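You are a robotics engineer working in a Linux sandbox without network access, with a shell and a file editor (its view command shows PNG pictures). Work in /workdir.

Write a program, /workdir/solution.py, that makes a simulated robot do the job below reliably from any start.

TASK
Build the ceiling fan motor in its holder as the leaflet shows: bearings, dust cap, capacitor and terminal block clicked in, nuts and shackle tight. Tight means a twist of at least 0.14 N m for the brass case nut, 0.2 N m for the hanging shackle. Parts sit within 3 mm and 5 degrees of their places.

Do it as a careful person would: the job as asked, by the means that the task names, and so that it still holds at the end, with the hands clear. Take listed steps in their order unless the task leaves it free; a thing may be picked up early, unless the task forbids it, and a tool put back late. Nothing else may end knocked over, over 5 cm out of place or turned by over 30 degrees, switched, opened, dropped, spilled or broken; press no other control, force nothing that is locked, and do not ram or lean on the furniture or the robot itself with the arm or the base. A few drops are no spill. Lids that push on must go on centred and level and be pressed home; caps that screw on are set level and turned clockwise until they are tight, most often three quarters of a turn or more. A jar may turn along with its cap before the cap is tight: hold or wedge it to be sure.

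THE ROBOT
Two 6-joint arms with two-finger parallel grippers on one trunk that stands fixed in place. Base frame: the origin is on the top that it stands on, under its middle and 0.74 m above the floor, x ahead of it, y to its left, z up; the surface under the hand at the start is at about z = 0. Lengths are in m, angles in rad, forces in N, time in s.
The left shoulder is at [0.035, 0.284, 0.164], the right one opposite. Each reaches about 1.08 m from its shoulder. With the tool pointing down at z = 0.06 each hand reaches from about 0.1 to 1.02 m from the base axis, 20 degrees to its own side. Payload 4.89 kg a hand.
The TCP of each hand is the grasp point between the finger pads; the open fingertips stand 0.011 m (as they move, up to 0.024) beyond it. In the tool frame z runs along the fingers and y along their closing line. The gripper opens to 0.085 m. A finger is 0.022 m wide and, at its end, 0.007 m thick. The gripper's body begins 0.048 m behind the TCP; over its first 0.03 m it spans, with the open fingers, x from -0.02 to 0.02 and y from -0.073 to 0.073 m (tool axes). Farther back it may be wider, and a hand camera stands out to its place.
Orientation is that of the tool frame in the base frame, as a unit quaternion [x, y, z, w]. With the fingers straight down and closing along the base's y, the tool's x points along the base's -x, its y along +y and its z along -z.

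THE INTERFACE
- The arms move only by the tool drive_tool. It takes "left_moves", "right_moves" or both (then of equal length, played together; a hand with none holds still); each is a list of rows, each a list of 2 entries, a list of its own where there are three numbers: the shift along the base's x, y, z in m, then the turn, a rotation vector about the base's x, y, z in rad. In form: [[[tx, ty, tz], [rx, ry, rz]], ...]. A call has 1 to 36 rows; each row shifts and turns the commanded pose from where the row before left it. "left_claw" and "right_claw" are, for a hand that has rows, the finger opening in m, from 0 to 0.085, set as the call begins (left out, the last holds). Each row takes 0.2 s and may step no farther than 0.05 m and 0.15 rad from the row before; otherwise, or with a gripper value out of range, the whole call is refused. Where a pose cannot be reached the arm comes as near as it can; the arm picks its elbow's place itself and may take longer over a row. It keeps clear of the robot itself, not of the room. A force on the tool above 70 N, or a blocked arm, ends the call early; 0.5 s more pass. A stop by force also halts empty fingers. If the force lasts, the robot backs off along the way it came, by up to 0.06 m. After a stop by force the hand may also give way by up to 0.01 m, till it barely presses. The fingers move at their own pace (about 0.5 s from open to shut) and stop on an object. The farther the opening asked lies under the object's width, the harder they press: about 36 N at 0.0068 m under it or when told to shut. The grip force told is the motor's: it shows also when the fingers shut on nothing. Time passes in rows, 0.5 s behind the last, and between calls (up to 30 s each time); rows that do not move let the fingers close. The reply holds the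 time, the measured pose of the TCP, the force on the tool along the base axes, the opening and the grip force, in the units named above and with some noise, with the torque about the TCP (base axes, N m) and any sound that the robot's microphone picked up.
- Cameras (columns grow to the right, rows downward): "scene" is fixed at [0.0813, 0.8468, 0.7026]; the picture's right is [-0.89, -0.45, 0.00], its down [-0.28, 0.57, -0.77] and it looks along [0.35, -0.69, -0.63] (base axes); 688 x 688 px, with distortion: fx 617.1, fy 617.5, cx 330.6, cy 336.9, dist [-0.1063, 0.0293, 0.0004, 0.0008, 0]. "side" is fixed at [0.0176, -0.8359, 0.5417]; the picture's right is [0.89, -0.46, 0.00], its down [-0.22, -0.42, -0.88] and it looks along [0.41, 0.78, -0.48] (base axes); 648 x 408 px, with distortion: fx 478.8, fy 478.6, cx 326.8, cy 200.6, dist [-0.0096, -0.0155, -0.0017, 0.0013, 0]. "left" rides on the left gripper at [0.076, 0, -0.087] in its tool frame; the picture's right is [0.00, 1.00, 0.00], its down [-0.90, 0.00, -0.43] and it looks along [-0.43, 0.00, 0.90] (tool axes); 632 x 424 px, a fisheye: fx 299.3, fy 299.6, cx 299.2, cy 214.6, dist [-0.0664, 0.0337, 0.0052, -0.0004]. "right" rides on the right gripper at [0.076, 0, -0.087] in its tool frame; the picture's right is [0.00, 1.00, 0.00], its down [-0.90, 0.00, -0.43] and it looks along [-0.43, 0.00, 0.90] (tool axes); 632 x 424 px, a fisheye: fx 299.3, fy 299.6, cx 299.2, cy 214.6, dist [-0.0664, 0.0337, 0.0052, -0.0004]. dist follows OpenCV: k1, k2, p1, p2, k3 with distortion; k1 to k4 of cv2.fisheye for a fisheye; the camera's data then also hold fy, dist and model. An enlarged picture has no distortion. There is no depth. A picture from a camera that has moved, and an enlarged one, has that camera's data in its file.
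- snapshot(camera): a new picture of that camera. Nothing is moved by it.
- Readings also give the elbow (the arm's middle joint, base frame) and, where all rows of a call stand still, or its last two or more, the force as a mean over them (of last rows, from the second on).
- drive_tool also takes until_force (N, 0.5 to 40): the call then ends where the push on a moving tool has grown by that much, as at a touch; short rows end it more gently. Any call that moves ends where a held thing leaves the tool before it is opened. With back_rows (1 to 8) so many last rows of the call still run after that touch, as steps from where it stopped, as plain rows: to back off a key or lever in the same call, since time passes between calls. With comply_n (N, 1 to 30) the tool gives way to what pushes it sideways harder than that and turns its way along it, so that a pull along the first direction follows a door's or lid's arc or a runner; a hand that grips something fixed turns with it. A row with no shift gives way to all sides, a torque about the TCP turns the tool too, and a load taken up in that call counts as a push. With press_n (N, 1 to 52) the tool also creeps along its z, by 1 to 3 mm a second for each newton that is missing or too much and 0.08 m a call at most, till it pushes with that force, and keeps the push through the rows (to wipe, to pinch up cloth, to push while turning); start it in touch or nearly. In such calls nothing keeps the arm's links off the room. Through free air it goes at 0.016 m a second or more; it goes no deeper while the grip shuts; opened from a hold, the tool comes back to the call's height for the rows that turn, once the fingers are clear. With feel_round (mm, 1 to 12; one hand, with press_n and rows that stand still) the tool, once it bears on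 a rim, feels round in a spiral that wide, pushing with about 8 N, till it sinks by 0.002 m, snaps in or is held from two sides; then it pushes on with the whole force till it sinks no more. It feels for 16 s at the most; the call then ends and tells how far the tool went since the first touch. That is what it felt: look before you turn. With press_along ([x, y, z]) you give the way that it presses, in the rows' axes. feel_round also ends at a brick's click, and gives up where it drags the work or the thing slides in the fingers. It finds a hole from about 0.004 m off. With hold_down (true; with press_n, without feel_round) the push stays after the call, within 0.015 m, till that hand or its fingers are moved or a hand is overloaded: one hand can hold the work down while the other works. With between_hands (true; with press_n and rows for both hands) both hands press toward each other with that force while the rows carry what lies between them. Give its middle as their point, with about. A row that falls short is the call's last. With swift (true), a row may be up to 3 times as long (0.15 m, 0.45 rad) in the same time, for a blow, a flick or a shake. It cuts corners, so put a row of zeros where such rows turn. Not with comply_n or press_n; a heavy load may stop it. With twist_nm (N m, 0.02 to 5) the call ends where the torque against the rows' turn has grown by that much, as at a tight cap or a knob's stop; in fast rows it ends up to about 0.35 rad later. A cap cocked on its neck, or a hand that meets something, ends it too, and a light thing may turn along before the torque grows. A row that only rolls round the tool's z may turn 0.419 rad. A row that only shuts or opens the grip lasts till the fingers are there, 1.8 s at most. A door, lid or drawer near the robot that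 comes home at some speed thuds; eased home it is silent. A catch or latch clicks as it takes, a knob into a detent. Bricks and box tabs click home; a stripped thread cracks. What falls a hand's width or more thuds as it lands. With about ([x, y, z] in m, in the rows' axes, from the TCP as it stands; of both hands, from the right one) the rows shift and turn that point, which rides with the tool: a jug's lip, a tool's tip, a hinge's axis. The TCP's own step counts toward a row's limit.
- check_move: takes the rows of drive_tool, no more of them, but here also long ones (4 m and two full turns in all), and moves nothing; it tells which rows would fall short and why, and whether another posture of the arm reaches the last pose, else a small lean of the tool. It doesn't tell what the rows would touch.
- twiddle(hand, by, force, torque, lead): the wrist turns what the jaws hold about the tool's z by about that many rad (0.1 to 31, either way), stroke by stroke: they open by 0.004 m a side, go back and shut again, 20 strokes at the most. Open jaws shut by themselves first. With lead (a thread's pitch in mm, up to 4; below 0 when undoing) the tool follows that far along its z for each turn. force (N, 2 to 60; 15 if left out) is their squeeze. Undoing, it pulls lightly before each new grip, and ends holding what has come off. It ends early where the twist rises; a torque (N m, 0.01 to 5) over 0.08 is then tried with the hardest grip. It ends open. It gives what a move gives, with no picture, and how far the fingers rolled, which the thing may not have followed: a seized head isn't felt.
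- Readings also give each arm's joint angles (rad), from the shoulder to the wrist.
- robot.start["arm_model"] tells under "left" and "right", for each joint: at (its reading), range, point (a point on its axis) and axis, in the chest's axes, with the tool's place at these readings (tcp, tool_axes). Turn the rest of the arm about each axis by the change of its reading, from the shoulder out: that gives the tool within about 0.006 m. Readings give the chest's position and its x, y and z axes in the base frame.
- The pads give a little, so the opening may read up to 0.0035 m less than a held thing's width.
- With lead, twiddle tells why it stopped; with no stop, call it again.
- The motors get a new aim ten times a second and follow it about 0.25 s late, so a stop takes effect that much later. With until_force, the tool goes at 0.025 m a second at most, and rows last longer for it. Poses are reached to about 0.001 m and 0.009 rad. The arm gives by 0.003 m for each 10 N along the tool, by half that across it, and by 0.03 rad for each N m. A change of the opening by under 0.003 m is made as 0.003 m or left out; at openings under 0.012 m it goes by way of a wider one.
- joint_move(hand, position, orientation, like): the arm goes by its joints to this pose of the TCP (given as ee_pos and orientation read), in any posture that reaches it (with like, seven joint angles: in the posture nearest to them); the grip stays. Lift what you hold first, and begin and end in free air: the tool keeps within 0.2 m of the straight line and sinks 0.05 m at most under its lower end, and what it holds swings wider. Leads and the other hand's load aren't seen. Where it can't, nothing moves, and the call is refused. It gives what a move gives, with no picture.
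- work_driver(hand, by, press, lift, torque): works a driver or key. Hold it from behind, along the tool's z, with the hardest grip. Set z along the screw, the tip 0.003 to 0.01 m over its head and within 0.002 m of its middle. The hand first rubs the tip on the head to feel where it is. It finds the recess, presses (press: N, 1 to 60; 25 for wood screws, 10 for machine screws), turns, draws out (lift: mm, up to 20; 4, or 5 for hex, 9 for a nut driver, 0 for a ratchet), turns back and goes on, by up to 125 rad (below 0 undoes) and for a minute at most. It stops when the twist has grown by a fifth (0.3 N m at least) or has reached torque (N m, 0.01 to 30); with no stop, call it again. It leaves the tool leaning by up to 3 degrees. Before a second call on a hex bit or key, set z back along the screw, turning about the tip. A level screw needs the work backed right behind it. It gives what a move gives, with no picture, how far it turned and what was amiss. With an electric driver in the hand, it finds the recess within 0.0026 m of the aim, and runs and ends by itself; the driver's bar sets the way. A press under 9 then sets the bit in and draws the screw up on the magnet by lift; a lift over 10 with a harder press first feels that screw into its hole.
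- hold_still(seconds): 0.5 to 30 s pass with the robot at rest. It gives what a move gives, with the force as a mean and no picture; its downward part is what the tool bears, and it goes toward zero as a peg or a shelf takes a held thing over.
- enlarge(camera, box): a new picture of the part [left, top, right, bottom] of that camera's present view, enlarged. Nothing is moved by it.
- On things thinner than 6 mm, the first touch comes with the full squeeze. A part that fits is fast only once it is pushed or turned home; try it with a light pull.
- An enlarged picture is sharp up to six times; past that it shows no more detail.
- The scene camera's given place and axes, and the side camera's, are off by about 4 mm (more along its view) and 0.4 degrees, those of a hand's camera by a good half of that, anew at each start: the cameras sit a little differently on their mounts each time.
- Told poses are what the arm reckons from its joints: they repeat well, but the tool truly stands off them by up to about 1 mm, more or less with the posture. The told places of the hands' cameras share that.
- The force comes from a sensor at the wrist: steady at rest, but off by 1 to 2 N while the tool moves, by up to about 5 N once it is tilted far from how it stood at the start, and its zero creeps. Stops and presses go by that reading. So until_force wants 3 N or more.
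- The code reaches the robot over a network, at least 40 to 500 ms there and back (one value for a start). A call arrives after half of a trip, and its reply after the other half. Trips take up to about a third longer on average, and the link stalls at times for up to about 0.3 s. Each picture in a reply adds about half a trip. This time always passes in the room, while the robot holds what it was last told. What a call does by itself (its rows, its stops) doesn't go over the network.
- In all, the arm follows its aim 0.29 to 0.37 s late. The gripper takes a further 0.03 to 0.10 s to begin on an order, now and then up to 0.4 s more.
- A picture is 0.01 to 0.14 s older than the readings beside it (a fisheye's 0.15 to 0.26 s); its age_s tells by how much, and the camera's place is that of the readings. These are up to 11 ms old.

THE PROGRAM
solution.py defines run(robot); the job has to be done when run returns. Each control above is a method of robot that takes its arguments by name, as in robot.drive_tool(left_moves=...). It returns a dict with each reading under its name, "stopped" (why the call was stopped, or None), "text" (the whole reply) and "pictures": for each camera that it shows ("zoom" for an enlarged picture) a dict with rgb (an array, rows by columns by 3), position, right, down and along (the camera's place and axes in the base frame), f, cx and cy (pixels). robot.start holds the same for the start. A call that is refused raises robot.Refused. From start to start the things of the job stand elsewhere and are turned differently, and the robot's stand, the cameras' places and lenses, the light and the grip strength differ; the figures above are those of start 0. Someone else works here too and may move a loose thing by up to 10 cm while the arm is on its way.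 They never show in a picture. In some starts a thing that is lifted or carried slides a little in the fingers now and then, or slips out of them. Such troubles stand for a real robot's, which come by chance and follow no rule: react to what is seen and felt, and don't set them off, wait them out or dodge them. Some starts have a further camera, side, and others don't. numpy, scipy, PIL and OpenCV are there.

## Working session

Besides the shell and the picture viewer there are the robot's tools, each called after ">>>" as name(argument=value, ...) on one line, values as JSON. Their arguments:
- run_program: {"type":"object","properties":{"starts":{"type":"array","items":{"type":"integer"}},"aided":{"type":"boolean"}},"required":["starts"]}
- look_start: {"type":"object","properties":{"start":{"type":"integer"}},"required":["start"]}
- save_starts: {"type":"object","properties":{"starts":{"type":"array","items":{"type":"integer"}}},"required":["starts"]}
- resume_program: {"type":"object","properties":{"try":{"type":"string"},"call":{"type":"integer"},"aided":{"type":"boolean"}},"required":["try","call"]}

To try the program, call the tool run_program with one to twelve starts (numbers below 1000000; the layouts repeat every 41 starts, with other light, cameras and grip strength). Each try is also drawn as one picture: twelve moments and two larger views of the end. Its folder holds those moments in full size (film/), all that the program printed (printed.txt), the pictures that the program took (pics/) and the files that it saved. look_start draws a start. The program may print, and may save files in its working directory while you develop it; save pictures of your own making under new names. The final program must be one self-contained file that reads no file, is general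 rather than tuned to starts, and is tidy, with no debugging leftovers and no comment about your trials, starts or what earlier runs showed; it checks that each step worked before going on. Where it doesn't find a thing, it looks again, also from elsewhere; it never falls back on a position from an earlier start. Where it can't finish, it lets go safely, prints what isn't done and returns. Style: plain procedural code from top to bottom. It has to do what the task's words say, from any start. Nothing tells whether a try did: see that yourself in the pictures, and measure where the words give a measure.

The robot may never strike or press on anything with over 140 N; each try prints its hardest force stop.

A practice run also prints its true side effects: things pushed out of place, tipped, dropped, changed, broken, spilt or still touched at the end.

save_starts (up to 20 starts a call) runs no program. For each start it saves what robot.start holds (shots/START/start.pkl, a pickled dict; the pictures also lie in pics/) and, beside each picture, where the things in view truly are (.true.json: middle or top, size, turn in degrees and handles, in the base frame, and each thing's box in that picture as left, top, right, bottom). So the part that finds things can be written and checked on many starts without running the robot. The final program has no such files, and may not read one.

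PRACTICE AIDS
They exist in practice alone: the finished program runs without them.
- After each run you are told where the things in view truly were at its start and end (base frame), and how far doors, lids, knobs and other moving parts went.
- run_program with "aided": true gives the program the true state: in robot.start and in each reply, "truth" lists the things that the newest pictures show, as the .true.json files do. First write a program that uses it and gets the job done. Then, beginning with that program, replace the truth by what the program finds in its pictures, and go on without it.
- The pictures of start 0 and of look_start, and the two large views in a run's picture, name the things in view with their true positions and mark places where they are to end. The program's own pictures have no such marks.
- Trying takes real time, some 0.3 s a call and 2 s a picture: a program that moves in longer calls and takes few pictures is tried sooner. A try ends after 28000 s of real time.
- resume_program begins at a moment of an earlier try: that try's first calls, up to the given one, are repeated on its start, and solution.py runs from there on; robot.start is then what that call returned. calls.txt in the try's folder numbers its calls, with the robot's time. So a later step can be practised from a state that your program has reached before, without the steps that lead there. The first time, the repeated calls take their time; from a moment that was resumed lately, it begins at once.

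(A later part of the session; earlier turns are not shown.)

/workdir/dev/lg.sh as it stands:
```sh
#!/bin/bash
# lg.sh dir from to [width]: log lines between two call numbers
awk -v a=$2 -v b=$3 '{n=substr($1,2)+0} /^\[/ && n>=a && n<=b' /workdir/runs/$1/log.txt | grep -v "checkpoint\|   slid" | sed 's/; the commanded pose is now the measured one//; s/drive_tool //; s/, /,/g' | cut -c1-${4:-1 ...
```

View /workdir/runs/052_start46/film/10_2613s.png

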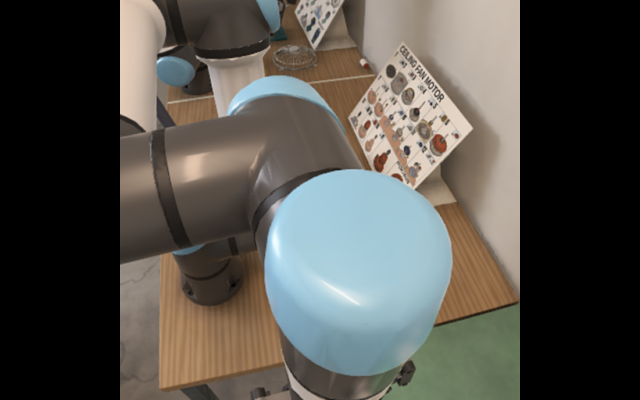

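View /workdir/dev/m1.png

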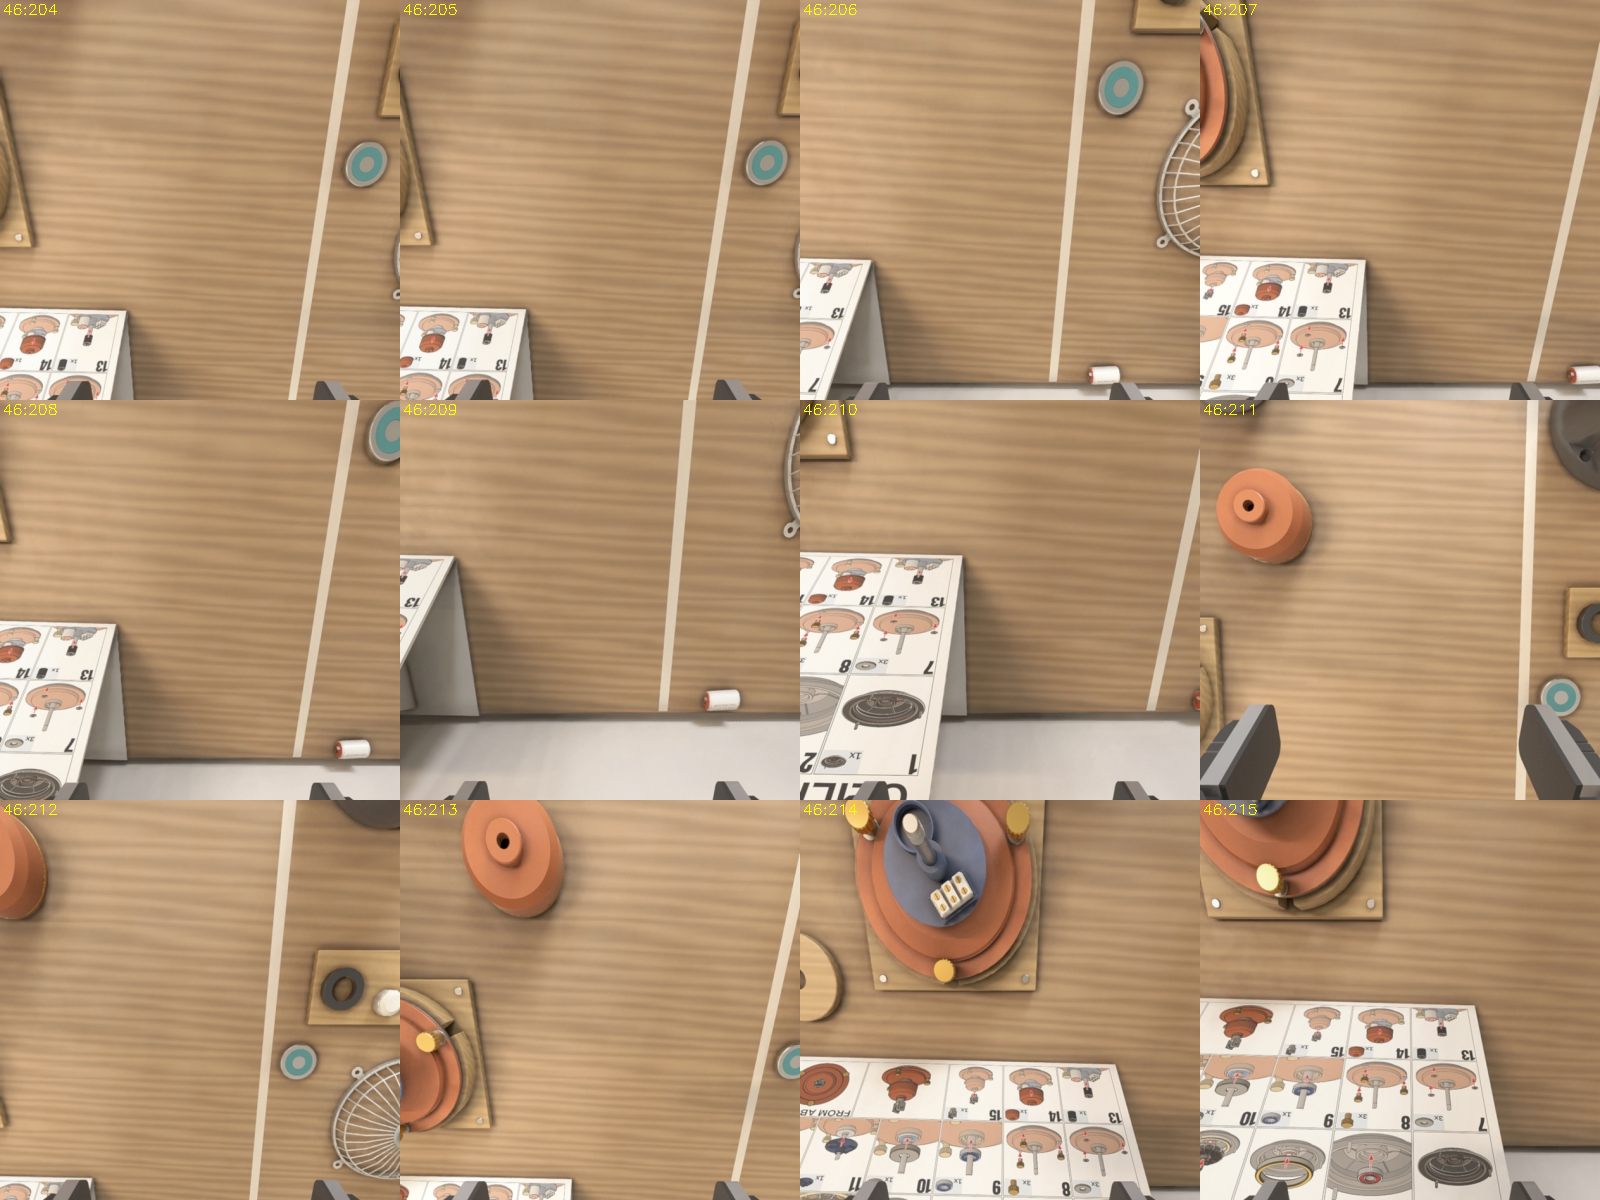

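```bash
cd /workdir; sed -n 80,213p src/35_find.py
```

```text
def cover_up(mask, pic, points, shrink):
    """Clears from the mask what the points' hull hides."""
    ahead = (points - pic['eye']) @ pic['axes'][2] > 0.02
    if ahead.sum() > 2:
        cv2.fillConvexPoly(mask, cv2.convexHull((project(pic, points[ahead]) / shrink).astype(np.int32)), 0)


def open_view(pic, things, small):
    """At a quarter of the picture's size: where it shows something other than furniture, the hand or a large thing."""
    mask = np.ones((len(pic['rgb']) // 4,) * 2, np.uint8)
    if small:
        wide = int(0.035 * pic['f'] / pic['eye'][2] / 4) * 2 + 1
        foreign = (layer(pic, 4, 'wood')[64:-64, 64:-64, 0] < 0.5).astype(np.uint8)
        mask -= cv2.morphologyEx(foreign, cv2.MORPH_OPEN, cv2.getStructuringElement(cv2.MORPH_ELLIPSE, (wide, wide)))
    for solid in furniture() + [faces.reshape(-1, 3) for faces in pic['screens']]:
        cover_up(mask, pic, solid, 4)
    for thing in things:
        if form_of(thing)['size'] > 0.04 and thing['kind'] not in ('tray', 'holder'):
            solid = np.ones_like(mask)
            for face in (project(pic, moved(thing['T'], form_of(thing)['faces'])) / 4).astype(np.int32):
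                cv2.fillConvexPoly(solid, face, 0)
            mask *= cv2.erode(solid, np.ones((3, 3)))
    return mask


def within_reach(kind, spot):
    if kind == 'case':
        return 0.2 < spot[0] < 0.55 and abs(spot[1]) < 0.25
    x, y, _ = spot - W['case']['T'][:3, 3]
    return spot[0] > 0.03 and x < (LEAFLET_FOOT if abs(y) < LEAFLET_HALF - 0.01 else WALL) and BENCH_SIDES[0] < y < BENCH_SIDES[1] + 0.015


def paint_cue(kind, pic, mask):
    """How thickly the kind's paint gathers round each pixel of the mask, and over how many pixels that is taken."""
    paint, spread, _, _ = KINDS[kind]
    sigma = spread * MM * pic['f'] / pic['eye'][2] / 4
    share = cv2.resize(layer(pic, 2, paint)[64:-64, 64:-64, 0], mask.shape, interpolation=cv2.INTER_AREA) * mask
    cue = cv2.GaussianBlur(share, (0, 0), sigma, borderType=cv2.BORDER_CONSTANT)
    if spread < 10:
        cue -= 1.5 * cv2.GaussianBlur(share, (0, 0), 3 * sigma)
    return cue, sigma


def likely_spots(kind, pics, masks):
    """Places where the kind's paint gathers, the most likely first."""
    _, spread, height, _ = KINDS[kind]
    peaks = []
    for pic, mask in zip(pics, masks):
        cue, sigma = paint_cue(kind, pic, mask)
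        for v, u in np.argwhere((cue == maximum_filter(cue, int(2 * sigma) + 3)) & (cue > 0.03)):
            peaks.append((cue[v, u], on_level(pic, np.array([u, v]) * 4 + 1.5, height * MM)))
    spots = []
    for _, spot in sorted(peaks, key=lambda peak: -peak[0]):
        if within_reach(kind, spot) and all(norm(spot - other) > max(0.012, spread * MM) for other in spots):
            spots.append(spot)
    return spots


def best_view(pics, masks, spot, radius):
    """The picture that shows the spot and its surroundings most fully and directly."""
    points = spot + radius * np.array([(0, 0, 0), (1, 0, 0), (-1, 0, 0), (0, 1, 0), (0, -1, 0)])
    costs = []
    for pic, mask in zip(pics, masks):
        u, v = (project(pic, points[in_view(pic, points)]) / 4).astype(int).T
        costs.append(norm((pic['eye'] - spot)[:2]) - 0.03 * mask[v, u].sum() - 0.2 * len(u))
    return pics[int(np.argmin(costs))]


def overlap(a, b):
    """The share of the smaller thing's outline, seen from above, that it shares with the other at the same height."""
    small, large = sorted((a, b), key=lambda thing: form_of(thing)['size'])
    points, cloud = cloud_of(small), cloud_of(large)
    if norm(middle_of(a) - middle_of(b)) > form_of(a)['size'] + form_of(b)['size'] + 0.01:
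        return 0.
    if a['kind'] == b['kind'] and norm((middle_of(a) - middle_of(b))[:2]) < 0.015:
        return 1.
    hull = cv2.convexHull((cloud[:, :2] / MM).astype(np.float32))
    inside = np.array([cv2.pointPolygonTest(hull, tuple(p / MM), True) > -2 for p in thinned(points[:, :2], 60)])
    return inside.mean() * (points[:, 2].min() < min(cloud[:, 2].max(), form_of(large)['height']) - 0.004)


def spots_to_try(kind, pics, masks, things):
    if kind == 'stand':
        return [spot for x in np.arange(0.15, 0.7, 0.13) for y in np.arange(-0.55, 0.5, 0.13)
                for spot in [np.array([x, y, 0.016])] if within_reach(kind, spot)]
    if kind == 'tray':
        return [middle_of(thing) for thing in things if thing['kind'] == 'washer'][:2]
    spots = likely_spots(kind, pics, masks)
    if kind == 'washer':
        spots[:0] = [moved(thing['T'], np.array([RAIL, y, 22]) * MM) for thing in things if thing['kind'] == 'tray'
                     for y in (-WASHER_PITCH, 0, WASHER_PITCH)]
    spots.sort(key=lambda spot: spot[1] > (W['case']['T'][1, 3] + BENCH_SIDES[1] if 'case' in W else 1) - 0.012 or any(
        norm((spot - middle_of(thing))[:2]) < 0.6 * form_of(thing)['size'] < 0.02 for thing in things))
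    return spots[:14 if W['shapes'][kind]['size'] < 0.04 else 4]


def guesses(kind, pics, things):
    """Poses that things of this kind may have in pictures taken from above, each with its score."""
    form, (_, spread, height, ways) = W['shapes'][kind], KINDS[kind]
    small = form['size'] < 0.04
    masks = [open_view(pic, things, small) for pic in pics]
    found = []
    for spot in spots_to_try(kind, pics, masks, things):
        pic = best_view(pics, masks, spot, 0.8 * form['size'])
        if not in_view(pic, spot):
            continue
        tries = []
        for z in supports(spot, things)[-(kind == 'washer'):] if small else [0.] + [ON_STAND] * (kind == 'stator'):
            under = on_level(pic, project(pic, spot), z + height * MM) * [1, 1, 0] + z * UP
            for way, period, handicap in ways:
                poses = [resting(kind, R, under) for R in rest_axes(way, period, 15 if small else 6)]
                best = search(form, poses, [pic], (3 + 1.5 * spread) * MM, max(0.9, spread / 25) * MM)
                tries += [(score - handicap, T, handicap) for score, T in best[:2 if small else 4]]
        for _, T, handicap in sorted(tries, key=lambda item: -item[0])[:5]:
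            T = fit(form, T, [pic], (2, 2, 0.3, 0.5, 0.5, 6), reaches=(1.2, 0.8, 0.6) if small else (4, 3, 2, 1.2, 0.8))
            found.append(dict(kind=kind, T=T, score=match(form, T, [pic], 0.6 * MM) - handicap))
    return found


def find(wanted, pics, things):
    """The matches for the wanted kinds that are best in sum and have room beside each other and the given things."""
    found = [guess for kind in set(wanted) for guess in guesses(kind, pics, things) if guess['score'] > 0.25]
    choices = []
    for size_bonus in (0, 20, 50) if len(set(wanted)) > 1 else (0,):
        left, chosen = list(wanted), []
        for thing in sorted(found, key=lambda thing: -thing['score'] - size_bonus * form_of(thing)['size']):
            others = [other for other in chosen + things if 'tray' not in (thing['kind'], other['kind']) and other['kind'] != 'holder']
            if thing['kind'] in left and all(overlap(thing, other) < 0.5 for other in others):
                left.remove(thing['kind'])
                chosen.append(thing)
        choices.append(chosen)
    return max(choices, key=lambda chosen: sum(thing['score'] - 0.2 for thing in chosen))
```

```bash
cd /workdir; cat src/80_fit.py
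```

```text
# ---------------------------------------------------------------- fitting a part

# Of each part: what it goes onto and, as heights of its foot over that thing's origin in mm, from where it is lowered,
# where it may catch on the way, below which it may be let go, how low the hand must be able to take it, and its home.
FITS = {'red bearing': ('case', 31, [27], 25, 23.5, 21),
        'rotor ring': ('case', 48, [44, 41], 38.5, 37.5, 34),
        'stator': ('case', 43, [39, 31], 27, 23, 22),
        'spacer': ('shaft', 181, [177, 94], 85, 60, 59.8),
        'cover': ('case', 181, [62, 51], 49, 44, 44),
        'washer': ('stud', 67, [64], 60, 56, 48.5),
        'nut': ('stud in washer', 67, [64], 60, 55, 50.5),
        'blue bearing': ('shaft', 181, [177, 94, 81], 85, 77, 74),
        'dust cap': ('shaft', 181, [167, 84, 81], 82, 77, 76.3),
        'carrier plate': ('shaft', 181, [177], 140, 94, 94),
        'terminal block': ('carrier plate', 12, [8], 7, 4, 3),
        'capacitor': ('carrier plate', 14, [10], 9, 4, 3),
        'sleeve': ('shaft', 181, [177], 150, 122, 121.8),
        'canopy': ('shaft', 181, [139, 123, 97], 105, 95, 94.8),
        'shackle': ('shaft', 181, [177], 175, 168, 162.8)}
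POCKETS = {'terminal block': (-24, 0), 'capacitor': (25, 0)}

# Parts that must not be felt into place: rubbing on the shaft's end, they would lever the parts below out of their seats.
LEVERING = ('carrier plate', 'sleeve', 'canopy', 'shackle')

# Parts that click in: the fingers' opening for pressing on them and the height of their top, in mm.
CLICKS = {'red bearing': (18, 10), 'blue bearing': (21, 11), 'dust cap': (26, 12), 'terminal block': (6, 17), 'capacitor': (17, 38)}

# Parts that screw on, and the twist in N m that makes them tight.
THREADS = {'nut': 0.14, 'shackle': 0.2}


def fitted(kind):
    return [thing for thing in known(kind) if not thing.get('loose')]


def target_for(kind):
    """What the next part of this kind goes onto, as it is known so far."""
    name = FITS[kind][0]
    if name.startswith('stud'):
        return dict(kind=name, T=W['case']['T'] @ frame(np.r_[STUDS[len(fitted(kind))], 0] * MM))
    return dict(kind=name, T=W['case']['T']) if name == 'shaft' else fitted(name)[0]


def seat(kind, target, height, yaw=0.):
    """The part's pose on its target with its foot at this height in mm."""
    return target['T'] @ frame(np.r_[POCKETS.get(kind, (0, 0)), height] * MM, rot(yaw * UP))


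def yaws_for(kind):
    return np.radians(np.arange(0, 360, {'cover': 120, 'terminal block': 180}.get(kind, 15)))


def lookouts(hand, T):
    """Three poses in a row, where the open hand has room. The middle one is straight above the given one."""
    boxes, around = hand_boxes(0.085), scene(hand)
    for height in np.arange(0.02, 0.2, 0.01):
        poses = [shifted(T, height * UP + side * T[:3, 1]) for side in (-0.016, 0, 0.016)]
        if all(room_at(P, boxes, around) > 0.012 for P in poses):
            break
    return [P if (arm_room(hand, P, boxes, around) or 0) > 0.002 else poses[1] for P in poses]


def play_of(kind):
    """How far sideways a thing in the holder may be found from its place. The carrier plate turns with the shaft."""
    return 0.008 if kind in POCKETS else 0.004


def measure(thing, pics, rises=(0,)):
    """Measures a thing in the holder, near where it is thought to be. Tells how well it matches."""
    form, kind, T = form_of(thing), thing['kind'], thing['T']
    pics, poses = [screened(pic, thing) for pic in pics], [T]
    if kind in ('carrier plate', 'terminal block', 'capacitor', 'canopy'):
        poses += [turned(T, 0.035 * level(angle)) for angle in np.arange(6) * np.pi / 3]
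    if kind in ('carrier plate', 'terminal block', 'shackle'):
        span = 90 if kind == 'shackle' else 12
        poses = [turned(P, yaw * UP) for P in poses for yaw in np.radians(np.arange(-span, span + 1, 3))]
    if kind == 'shaft':
        poses, rises = [shifted(T, (x, y, 0)) for x, y in product((-0.002, 0, 0.002), repeat=2)], (-1.5, 0, 1.5)
    tilt = 0.1 if kind in ('case', 'stud', 'stud in washer') else 1
    found = [T] + [P for _, P in search(form, poses, pics, play_of(kind), 0.4 * MM, np.array(rises) * MM)[:3]]
    found = [fit(form, P, pics, (1, 1, 0.2 if len(rises) == 1 else 1, tilt, tilt, 2), reaches=(0.8, 0.6, 0.45, 0.35, 0.25, 0.2))
             for P in found]
    T = max(found, key=lambda P: match(form, P, pics, alone=False) - 10 * apart(P, thing['T'])[0])
    if kind == 'case':
        T = turned_to_marks('studs', T, pics, 8)
    log('sight', kind, pics[0].get('name'), round(match(form, T, pics, alone=False), 2), mm(moved(T, form['middle']) - middle_of(thing)), deg(rotvec(T[:3, :3] @ thing['T'][:3, :3].T)))
    thing['T'] = T
    return match(form, T, pics, alone=False)


def pictures_from(hand, poses, thing):
    pics = []
    for T in poses:
        travel(hand, T, claw=0.085)
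        pics.append(photo(hand, middle_of(thing), form_of(thing)['size'] + 0.008))
    return pics


def take_aim(hand, T, target):
    """Measures what a part goes onto, with the hand turned as it will be at pose T. The motor has play in its holder."""
    pics = pictures_from(hand, lookouts(hand, T)[::2], target)
    before, middle = target['T'], middle_of(target)
    if measure(target, pics) < 0.3:
        target['T'] = before
        raise Trouble(f"the {target['kind']} cannot be made out")
    ray = moved(target['T'], form_of(target)['height'] * UP) - np.mean([pic['eye'] for pic in pics], 0)
    target['T'] = shifted(target['T'], ray * (middle - middle_of(target))[2] / ray[2])
    for thing in W['things'] if target['kind'] != 'carrier plate' else ():
        if thing['kind'] in (*FITS, 'case') and not thing.get('loose') and thing is not target:
            thing['T'] = shifted(thing['T'], middle_of(target) - middle)


def foot_height(hand, target):
    return moved(inverse(target['T']), (tool(hand) @ W['held'][hand]['grip'])[:3, 3])[2] / MM


def slide_on(hand, kind, target, yaw):
    """Lowers the held part on its way home till it is held up, slowly where it may catch. Tells its height."""
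    _, _, catches, _, lowest, home = FITS[kind]
    for force in (5, 7, 7):
        heights = [foot_height(hand, target)]
        while heights[-1] > home - 2:
            heights.append(heights[-1] - (1 if any(-2 < heights[-1] - z < 6 for z in catches + [lowest, home]) else 3.5))
        drive(hand, [carrying(hand, seat(kind, target, z, yaw)) for z in heights[1:]], wait=1, until_force=force)
        height = foot_height(hand, target)
        log('slid to', round(height, 1), force_on(hand))
        if height < lowest + 1.5 or height > heights[0] - 1:
            break
    return height


def insert(hand, kind, target, yaw):
    """Brings the held part over its target and lowers it till it is safe to let go."""
    _, start, _, safe, lowest, _ = FITS[kind]
    travel(hand, carrying(hand, seat(kind, target, start + 20, yaw)), wait=2)
    if look_in_hand(hand) and (kind == 'shackle' or within_room(hand, [(0, seat(kind, target, lowest + 2, yaw))]) is None):
        raise Trouble(f'the {kind} has slid in the fingers')
    above = carrying(hand, seat(kind, target, start, yaw))
    glide(hand, above, 0.004, until_force=6, wait=1)
    settle(hand, above)
    for _ in range(3):
        height = slide_on(hand, kind, target, yaw)
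        holding(hand)
        if height < safe or kind in LEVERING:
            break
        before = tool(hand)
        drive(hand, [], wait=4, press_n=8, feel_round=3, press_along=[0, 0, -1])
        log('felt', mm(tool(hand)[:3, 3] - before[:3, 3]))
        if foot_height(hand, target) > height - 1.5:
            break
        target = dict(target, T=shifted(target['T'], (tool(hand) - before)[:3, 3] * (1, 1, 0)))
    if foot_height(hand, target) > safe:
        raise Trouble(f'the {kind} does not go in')


def press_pose(hand, thing, centre, width):
    """The pose with the most room in which the fingertips bear on the centre of the part's top."""
    around, yaw = scene(hand, [thing]), heading(W['aim'][hand][:3, 1]) + np.pi / 2
    stances = [(0, aside * MM) for aside in (0, 3, -3, 6, -6)]
    stances += [(lean, -0.011 * np.sign(lean)) for lean in np.outer(np.arange(0.1, 1.01, 0.1), (1, -1)).ravel()]
    poses = []
    for lean, aside in stances:
        R = downward(yaw, lean)
        T = frame(centre - R @ (aside, 0, finger_reach(width)), R)
        if arm_room(hand, T, hand_boxes(width), around) is not None:
            gaps = [hand_gap(shifted(T, z * UP), hand_boxes(wide, width), around['points'], 0.003)
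                    for z, wide in ((0, width), (0.014, opening(hand)))]
            poses.append((min(0.0015, *gaps), T))
    if not poses:
        raise Trouble(f"no way to press on the {thing['kind']}")
    log('press pose', [round(p[0] * 1000, 1) for p in poses[:9]], deg(np.pi - tilt_of(max(poses, key=lambda item: item[0])[1])), mm(max(p[0] for p in poses)))
    return max(poses, key=lambda item: item[0])[1]


def bear_down(hand, zero, forces, **options):
    """Presses down with each of the forces in turn, giving way to what pushes the tool sideways."""
    for force in forces:
        aside = np.clip((force_on(hand) - zero) * 0.15, -1.2, 1.2) * (MM, MM, 0)
        drive(hand, [shifted(W['aim'][hand], aside)], wait=7, press_n=force, press_along=[0, 0, -1], **options)


def press_home(hand, thing, home, forces):
    """Presses on the part's top with both fingertips. Tells how far above its home it then is, in mm."""
    width, top = np.array(CLICKS[thing['kind']]) * MM
    T = press_pose(hand, thing, moved(home, top * UP), width)
    rise(hand, max(0.002, T[2, 3] + 0.014 - W['aim'][hand][2, 3]))
    glide(hand, shifted(T, 0.014 * UP), 0.008, until_force=6)
    set_fingers(hand, width)
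    zero = force_on(hand)
    lower(hand, shifted(T, -0.004 * UP), 4, 0.001)
    log('press touch', mm(tool(hand)[2, 3] - T[2, 3]))
    bear_down(hand, zero, forces)
    log('pressed', mm(tool(hand)[:3, 3] - T[:3, 3]))
    glide(hand, shifted(T, 0.004 * UP), 0.003, wait=1)
    height = lower(hand, shifted(T, -0.004 * UP), 4, 0.001) - 0.004
    glide(hand, shifted(T, 0.012 * UP), 0.004)
    log('height after press', mm(height), W['heard'])
    return height / MM


def click_in(hand, thing, home):
    """Presses the part till it is heard to snap in, or sits as low as it does when it has."""
    for forces in ((18, 32, 32), (20, 34, 45)):
        height = press_home(hand, thing, home, forces)
        if W['heard'] and height < 2.5:
            return
    if height > 0.3:
        raise Trouble(f"the {thing['kind']} does not click in")


def window(hand, T, width, around):
    """How far the tool can roll round its axis from this pose: anticlockwise and clockwise."""
    boxes, ends = hand_boxes(width + 2 * FINGER_ROOM, width), []
    for way in (-0.1, 0.1):
        angle = 0
        while True:
            P = turned(T, (angle + way) * T[:3, 2])
            if (arm_room(hand, P, boxes, around) is None or abs(joints_for(hand, P)[5]) > JOINT_HIGH[5] - 0.12
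                    or room_at(P, boxes, around, most=0.005) < 0.002):
                break
            angle += way
        ends.append(abs(angle))
    return ends


def roll(hand, T, start, end, step, claw, **options):
    """Sets the fingers at pose T rolled clockwise by start, then rolls on to end. Tells whether it was stopped."""
    angles = np.r_[start, start, np.linspace(start, end, int(abs(end - start) / step) + 2)]
    return drive(hand, [turned(T, angle * T[:3, 2]) for angle in angles], claw, **options)


def twist_on(hand):
    return W['reading'][hand + '_torque'][2]


def upright_at(spot, tips, width, R):
    """The tool's pose straight over the spot, turned like R, with its fingertips at this height in mm."""
    return frame((*spot[:2], tips * MM + finger_reach(width)), downward(heading(R[:, 1]) + np.pi / 2))


def turn_nut_down(hand, nut, grasp, T, back, ahead):
    """Turns the nut down its stud stroke by stroke, and at last in small steps. Tells the twist it takes.

    The pads slip over the nut's ribs, so only the highest readings tell the twist.
    grasp: where the hand holds it. T: where it takes hold anew. back, ahead: how far it has room to roll."""
    angle, rolled, twists, zeros = 0., 0., np.zeros(3), [twist_on(hand)]
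    while rolled < 60 and (twists > 0.1).sum() < 24 and np.sort(twists)[-3:].mean() < 1.6 * THREADS['nut']:
        if angle > ahead - 0.05:
            if grasp is not T:
                drive(hand, [], claw=nut['wide'], wait=3)
                glide(hand, turned(T, angle * T[:3, 2]), 0.002)
            roll(hand, T, angle, -back, 0.4, nut['wide'])
            grasp, angle = T, -back
            zeros.append(twist_on(hand))
        before = joints_of(hand)[5]
        if max(twists[-4:]) > 0.07:
            roll(hand, grasp, angle, min(ahead, angle + 0.11), 0.11, 0., wait=2)
            twist = twist_on(hand) - np.mean(zeros[-6:])
        else:
            stopped = roll(hand, grasp, angle, min(ahead, angle + np.pi), 0.3, 0., wait=2, twist_nm=0.14)
            twist = 0.08 if stopped and 'torque' in stopped else twist_on(hand) - np.mean(zeros[-6:])
        gone = (joints_of(hand)[5] - before) * MIRROR[hand][1]
        angle, rolled, twists = angle + gone, rolled + max(gone, 0.1), np.r_[twists, twist]
        log('rolled', round(rolled, 2), 'twist', round(twists[-1], 3), mm(opening(hand)), force_on(hand))
        if abs(opening(hand) - nut['width']) > 0.004:
            raise Missing('the nut has left the fingers')
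    return np.sort(twists)[-3:].mean()


def screw_nut(hand, nut):
    """Screws the nut on till it is tight, and lets go of it."""
    grasp = W['aim'][hand]
    T = upright_at(grasp[:3, 3], 69.5, nut['width'], grasp[:3, :3])
    if W['held'].pop(hand, None) and np.pi - tilt_of(grasp) > 0.035:
        grasp = T = upright_at((grasp @ nut['grip'])[:3, 3], 69.5, nut['width'], grasp[:3, :3])
        set_fingers(hand, nut['wide'])
        glide(hand, T, 0.002)
    nut['hold'] = T
    try:
        back, ahead = window(hand, T, nut['width'], scene(hand, [nut]))
        log('window', back, ahead)
        if back + ahead < 0.6:
            raise Trouble('no room to turn the nut')
        nut['twist'] = turn_nut_down(hand, nut, grasp, T, back, ahead)
    finally:
        set_fingers(hand, nut['wide'])
    log('nut twist', round(nut['twist'], 3))
    if nut['twist'] < 1.1 * THREADS['nut']:
        raise Trouble(f"the nut took a twist of only {nut['twist']:.2f} N m")


def over_shackle(hand, shackle, turn, tips):
    """Takes the open hand over the shackle, with its closing line at this angle to the pin and room to roll on.

    Gives the pose at which its fingertips are at the given height in mm, and that room."""
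    poses = [upright_at(middle_of(shackle), tips, 0.025, shackle['T'][:3, :3] @ rot((turn + half) * UP)) for half in (0, np.pi)]
    T, room = max([(T, window(hand, T, 0.034, scene(hand, [shackle]))[1]) for T in poses], key=lambda item: item[1])
    travel(hand, shifted(T, (0.245 - tips * MM) * UP), claw=0.042)
    return T, room


def run_down(hand, shackle, T, strokes):
    """Runs the shackle down by half turns. The fingers drive it loosely, so that they do not lever on the shaft."""
    back, ahead = window(hand, T, 0.034, scene(hand, [shackle]))
    log('window', back, ahead)
    if back + ahead < np.pi:
        raise Trouble('no room to turn the shackle')
    end, zero = min(ahead, np.pi), joints_of(hand)[5]
    for goal, claw in [(min(end, 0.5), 0.)] + [(end, 0.0265), (end - np.pi, 0.042)] * strokes:
        for _ in range(3):
            if not roll(hand, T, (joints_of(hand)[5] - zero) * MIRROR[hand][1], goal, 0.4, claw):
                break
        log('stroke', round(goal, 1), mm(opening(hand)), force_on(hand))


def reach_canopy(hand):
    """Sets a fingertip on the canopy at each side of its boss. Gives the pose to withdraw to and the force's zero."""
    top, around = moved(fitted('canopy')[0]['T'], 0.054 * UP), scene(hand)
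    for lean, yaw in product((64, 60), (80, 70, 90, 60, 100, 50, 110, 120)):
        R = downward(-np.radians(yaw) * MIRROR[hand][1], -np.radians(lean))
        T = frame(top - R @ (0.011, 0, finger_reach(0.054)), R)
        away = shifted(T, 0.008 * UP - 0.14 * R[:, 2])
        if joints_for(hand, T) is not None and route(hand, W['aim'][hand], away, hand_boxes(0.085, 0.054), around):
            travel(hand, away, claw=0.054)
            stopped, zero = glide(hand, shifted(T, 0.008 * UP), 0.01, until_force=6, wait=3), force_on(hand)
            if stopped or lower(hand, shifted(T, -0.006 * UP), 4, 0.001) > 0.011:
                glide(hand, away, 0.01)
                raise Trouble('the fingers met something at the canopy')
            return away, zero
    raise Trouble('the canopy cannot be held')


def wind_up(hand, room):
    """Turns the gripped shackle in small steps till it is well tight or the shaft slips. Tells the twist it takes."""
    zero, twists = twist_on(hand), [0.] * 3
    while len(twists) - 3 < room / 0.12 - 1 and np.mean(twists[-3:]) < 1.4 * THREADS['shackle']:
        drive(hand, [turned(W['aim'][hand], -angle * UP) for angle in (0.06, 0.12)])
        twists.append(twist_on(hand) - zero)
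        log('twist', round(twists[-1], 3), mm(opening(hand)), mm(tool(hand)[:3, 3]), force_on(hand), force_on(OTHER[hand]))
    return max(np.convolve(twists, np.ones(3) / 3))


def pull_tight(hand, shackle, hold):
    """Turns the shackle by its cheeks, while both hands press so that friction holds the shaft. Tells the twist.

    hold: the force on the canopy. It is raised by steps and kept low, lest a part that has clicked in comes out."""
    (T, room), other = over_shackle(hand, shackle, 0, shackle['T'][2, 3] / MM + 48.5), OTHER[hand]
    (away, other_zero), twist = reach_canopy(other), 0.
    try:
        lower(hand, T, 5, 0.004)
        drive(hand, [], wait=3)
        zero = force_on(hand)
        set_fingers(hand, 0.)
        log('cheeks', mm(opening(hand)), mm(tool(hand)[:3, 3] - T[:3, 3]), zero, force_on(hand), other_zero, force_on(other), room)
        if gripping(hand, 'shackle', 0.0264, 0.002):
            bear_down(other, other_zero, (12, 22, hold), hold_down=True)
            bear_down(hand, zero, (15, 30, 43, 43))
            twist = wind_up(hand, room)
            bear_down(hand, zero, (20, 2))
    finally:
        set_fingers(hand, 0.042)
        rise(hand, 0.04)
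        rise(other, 0.02)
        glide(other, away)
    return twist


def screw_shackle(hand, shackle):
    """Screws the shackle on till it is tight, and lets go of it."""
    home, shackle['twist'] = shackle['home'], 0.
    if hand in W['held']:
        let_go(hand)
        T = upright_at(home[:3, 3], 196, 0.025, tool(hand)[:3, :3])
        glide(hand, T, 0.002)
        settle(hand, T)
        run_down(hand, shackle, T, 9)
    for hold in (26, 30, 33, 36):
        if step_back(hand, shackle) == 'gone':
            raise Missing('the shackle is not on the shaft')
        height = (shackle['T'] - home)[2, 3] / MM
        log('shackle height', round(height, 1), deg(heading(shackle['T'][:3, 0])))
        if height < 1.2:
            shackle['twist'] = max(shackle['twist'], pull_tight(hand, shackle, hold))
            if shackle['twist'] > 1.2 * THREADS['shackle']:
                return
        else:
            T = over_shackle(hand, shackle, np.pi / 2, 196)[0]
            if lower(hand, T, 5, 0.004) < 0.002:
                run_down(hand, shackle, T, int(height / 0.75) + 2)
    if shackle['twist'] < THREADS['shackle']:
        raise Trouble(f"the shackle took a twist of only {shackle['twist']:.2f} N m")


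def make_fast(hand, thing):
    """Screws the part tight, clicks it in or just lets go of it, as its kind asks."""
    if thing['kind'] == 'nut':
        screw_nut(hand, thing)
    elif thing['kind'] == 'shackle':
        screw_shackle(hand, thing)
    elif hand in W['held']:
        let_go(hand)
    if thing['kind'] in CLICKS:
        click_in(hand, thing, thing['home'])
    thing['fast'] = True


def verdict(thing, pics):
    """Tells whether the pictures show a part that was put in as 'home', as sitting 'high' in its place, or as 'gone'."""
    thing['T'] = thing['home']
    before, score = middle_of(thing), measure(thing, pics, np.arange(-2, 9))
    off = middle_of(thing) - before
    if score < 0.4 or norm(off[:2]) > play_of(thing['kind']):
        return 'gone'
    if abs(off[2]) > 0.0027 or tilt_of(thing['T']) > 0.07:
        return 'high'
    if thing['kind'] != 'shackle':
        thing['T'] = shifted(thing['T'], -off[2] * UP)
    return 'home'


def step_back(hand, thing):
    """Backs away from the part just put in and tells how it sits."""
    thing['T'] = thing['home']
    poses = lookouts(hand, W['aim'][hand])
    glide(hand, poses[1], 0.012)
    return verdict(thing, pictures_from(hand, poses[::2], thing))
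```

```bash
cd /workdir; cat dev/e62.py | head -30; cat dev/drop.py; grep -n "spacer\|inspect nut\|found\|things" runs/052_start43/log.txt | grep -v checkpoint | cut -c1-420 | sed -n 1,30p; dev/lg.sh 052_start41 284 296
```

```text
S = int(os.getcwd().split('_start')[-1]); DEV['rng'] = np.random.default_rng(S)
DEV['drop'] = {(k.rstrip('012'), int(k[-1]) if k[-1] in '012' else 0): w for k, w in {
 41: {'red bearing': 'near', 'nut0': 'near', 'sleeve': 'near'},
 43: {'spacer': 'near', 'blue bearing': 'near', 'capacitor': 'near'},
 44: {'rotor ring': 'near', 'dust cap': 'near', 'shackle': 'near'},
 45: {'stator': 'early', 'terminal block': 'near', 'canopy': 'early'},
 46: {'cover': 'mid', 'nut1': 'mid', 'carrier plate': 'early'},
 47: {'nut2': 'near', 'terminal block': 'near', 'canopy': 'mid'},
 48: {'dust cap': 'near', 'carrier plate': 'mid', 'shackle': 'mid'},
 49: {'nut1': 'near', 'blue bearing': 'near', 'capacitor': 'mid'},
 50: {'red bearing': 'near', 'spacer': 'near', 'sleeve': 'mid'},
 54: {'stator': 'mid', 'carrier plate': 'near'},
 55: {'capacitor': 'near', 'canopy': 'near'},
 59: {'shackle': 'near'}}[S].items()}
_drive = drive
def drive(hand, poses, claw=None, wait=0, **options):
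    thing = W['held'].get(hand)
    if thing and len(poses) > 5 and not options and not thing['slipped'] and 'home' in thing:
        key = (thing['kind'], len(fitted(thing['kind'])))
        where = DEV.get('drop', {}).pop(key, None)
        if where:
            n = len(poses); k = {'near': DEV['rng'].integers(max(1, n - 4), n), 'early': DEV['rng'].integers(1, 4), 'mid': DEV['rng'].integers(n // 3, max(n - 4, n // 3 + 1))}[where]
            _drive(hand, poses[:k]); before = opening(hand)
            _drive(hand, poses[k:k + 1], claw=before + 0.005, wait=1); _drive(hand, [], claw=0, wait=3)
            log('DROPPED', key, 'at', k, 'of', len(poses), mm(tool(hand)[:3, 3]), 'case', mm(W['case']['T'][:2, 3]))
            thing['slipped'] = True
            return 'a held thing left the tool'
    return _drive(hand, poses, claw, wait, **options)
1:[52 118s] things [('case', 0.75, [365.5, -19.9, 37.2]), ('holder', 0, [365.5, -19.9, 19.5]), ('cover', 0.86, [400.6, 197.3, 18.1]), ('canopy', 0.79, [150.4, 23.0, 35.3]), ('stator', 0.52, [395.9, -197.1, 77.9]), ('rotor ring', 0.88, [592.4, 391.5, 10.1]), ('carrier plate', 0.83, [444.8, 366.1, 13.9]), ('blue bearing', 0.95, [157.2, -142.5, 5.5]), ('dust cap', 0.91, [117.7, -249.5, 5.9]), ('red bearing', 0.89, [485.
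12:[68 174s] found near red bearing 0.89 [484.4, 22.0, 5.0]
57:[154 338s] inspect spacer -> spacer p053 0.8 [150.9, -222.6, 10.7] moved 0.8 tilt 90.0 true-est [0.1, -0.4, -0.7]
58:[154 338s] located spacer 53 0.8 [150.9, -222.6, 10.7] 90.0
59:[154 338s] move spacer ['right', 0, -40] 2.31 [290.0, -170.0, 0.0]
60:[156 344s] hover spacer p055 [0.74 0.74] here [0.6, 0.1, -0.0] [-0.1, 0.1, 0.4] best [0.6, 0.1, -0.0]
64:[169 369s] inspect spacer -> spacer p057 0.89 [291.3, -170.2, 7.0] moved 1.3 tilt 0.0 true-est [-0.3, 0.2, -0.0]
65:[169 369s] located spacer 57 0.89 [291.3, -170.2, 7.0] 0.0
68:[175 381s] hover spacer p061 [0.89 0.89] here [-0.1, -0.6, 0.1] [0.0, -0.1, 0.1] best [-0.1, -0.6, 0.1]
71:[181 394s] DROPPED ('spacer', 0) at 15 of 17 [376.2, -32.4, 226.7] case [366.5, -19.7]
74:[186 403s] sight spacer p062 0.17 [-0.1, 0.0, 0.5] [0.2, 0.2, 0.0]
77:[190 409s] inspect spacer -> NOT THERE p064 0.89 [366.2, -19.7, 67.3] moved 0.0 tilt 0.4 true-est [0.8, -33.3, -5.3]
78:[200 428s] found again spacer 0.51 [247.9, -60.2, 5.9] 89.6
79:[204 442s] inspect spacer -> nut p070 0.73 [244.5, -51.7, 9.8] moved 9.9 tilt 90.0 true-est [-0.5, -0.3, 0.2]
80:[211 462s] found again spacer 0.71 [367.3, -53.9, 59.6] 0.6
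81:[215 470s] inspect spacer -> spacer p075 0.65 [367.8, -52.7, 61.9] moved 2.6 tilt 0.0 true-est [-0.8, -0.3, 0.1]
82:[215 470s] located spacer 75 0.65 [367.8, -52.7, 61.9] 0.0
85:[221 484s] hover spacer p079 [0.78 0.78] here [-0.7, -0.2, 0.1] [-0.1, 0.1, -0.0] best [-0.7, -0.1, 0.1]
90:[235 512s] sight spacer p081 0.75 [0.6, 0.5, 0.8] [-0.4, -0.3, 0.1]
142:[342 749s] inspect nut -> nut p115 0.75 [244.6, -51.6, 9.8] moved 0.8 tilt 90.0 true-est [-0.6, -0.4, 0.2]
149:[357 775s] inspect nut -> nut p119 0.79 [212.2, -66.6, 9.8] moved 3.3 tilt 90.0 true-est [-0.2, -0.4, 0.2]
156:[372 810s] inspect nut -> nut p123 0.74 [214.4, 115.0, 14.0] moved 0.6 tilt 0.0 true-est [-0.4, 0.0, 0.0]
207:[463 1025s] inspect nut -> nut p131 0.76 [112.1, -170.3, 9.8] moved 1.0 tilt 90.0 true-est [-0.1, 0.3, 0.2]
214:[481 1083s] inspect nut -> nut p135 0.73 [216.4, 115.9, 14.0] moved 1.7 tilt 0.0 true-est [-0.4, 0.1, 0.0]
258:[571 1302s] found again nut 0.54 [313.2, 48.2, 48.8] 90.0
259:[575 1311s] inspect nut -> nut p152 0.59 [328.8, 44.9, 65.3] moved 23.0 tilt 5.9 true-est [1.2, 0.1, -0.3]
260:[582 1330s] found again nut 0.54 [337.5, 83.8, 19.9] 89.1
261:[586 1338s] inspect nut -> NOT THERE p157 0.54 [337.5, 83.8, 19.9] moved 0.0 tilt 89.1 true-est [-7.5, -38.8, 45.1]
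262:[586 1338s] found again nut 0.53 [312.9, -272.7, 5.9] 91.1
263:[590 1347s] inspect nut -> nut p159 0.71 [312.9, -271.8, 9.8] moved 4.0 tilt 90.0 true-est [0.1, -0.2, 0.2]
[285 779s] inspect nut -> nut p092 0.74 [230.5,-381.9,9.8] moved 1.0 tilt 90.0 true-est [-0.5,-0.1,0.2]
[285 779s] located nut 92 0.74 [230.5,-381.9,9.8] 90.0
[285 779s] move nut ['right',0,-30] 2.08 [605.0,-290.0,0.0]
[287 787s] hover nut p094 [0.7  0.71] here [-0.4,-0.2,0.0] [0.2,0.1,0.0] best [-0.4,-0.2,0.0]
[289 794s] gripped [0.2,-0.2,0.2] width 20.0 19.8 40.9 [ 0.7  1.9 -1.9]
[292 799s] TROUBLE the right hand stopped on its way: None
[294 802s] in hand p095 0.73 (0.72,29,[-0.0,-0.1,-0.0],[-0.2,-0.0,0.1]) (0.7,31,[-1.7,-0.2,2.6],[-0.4,1.9,0.2])
[296 808s] set down -0.2
```

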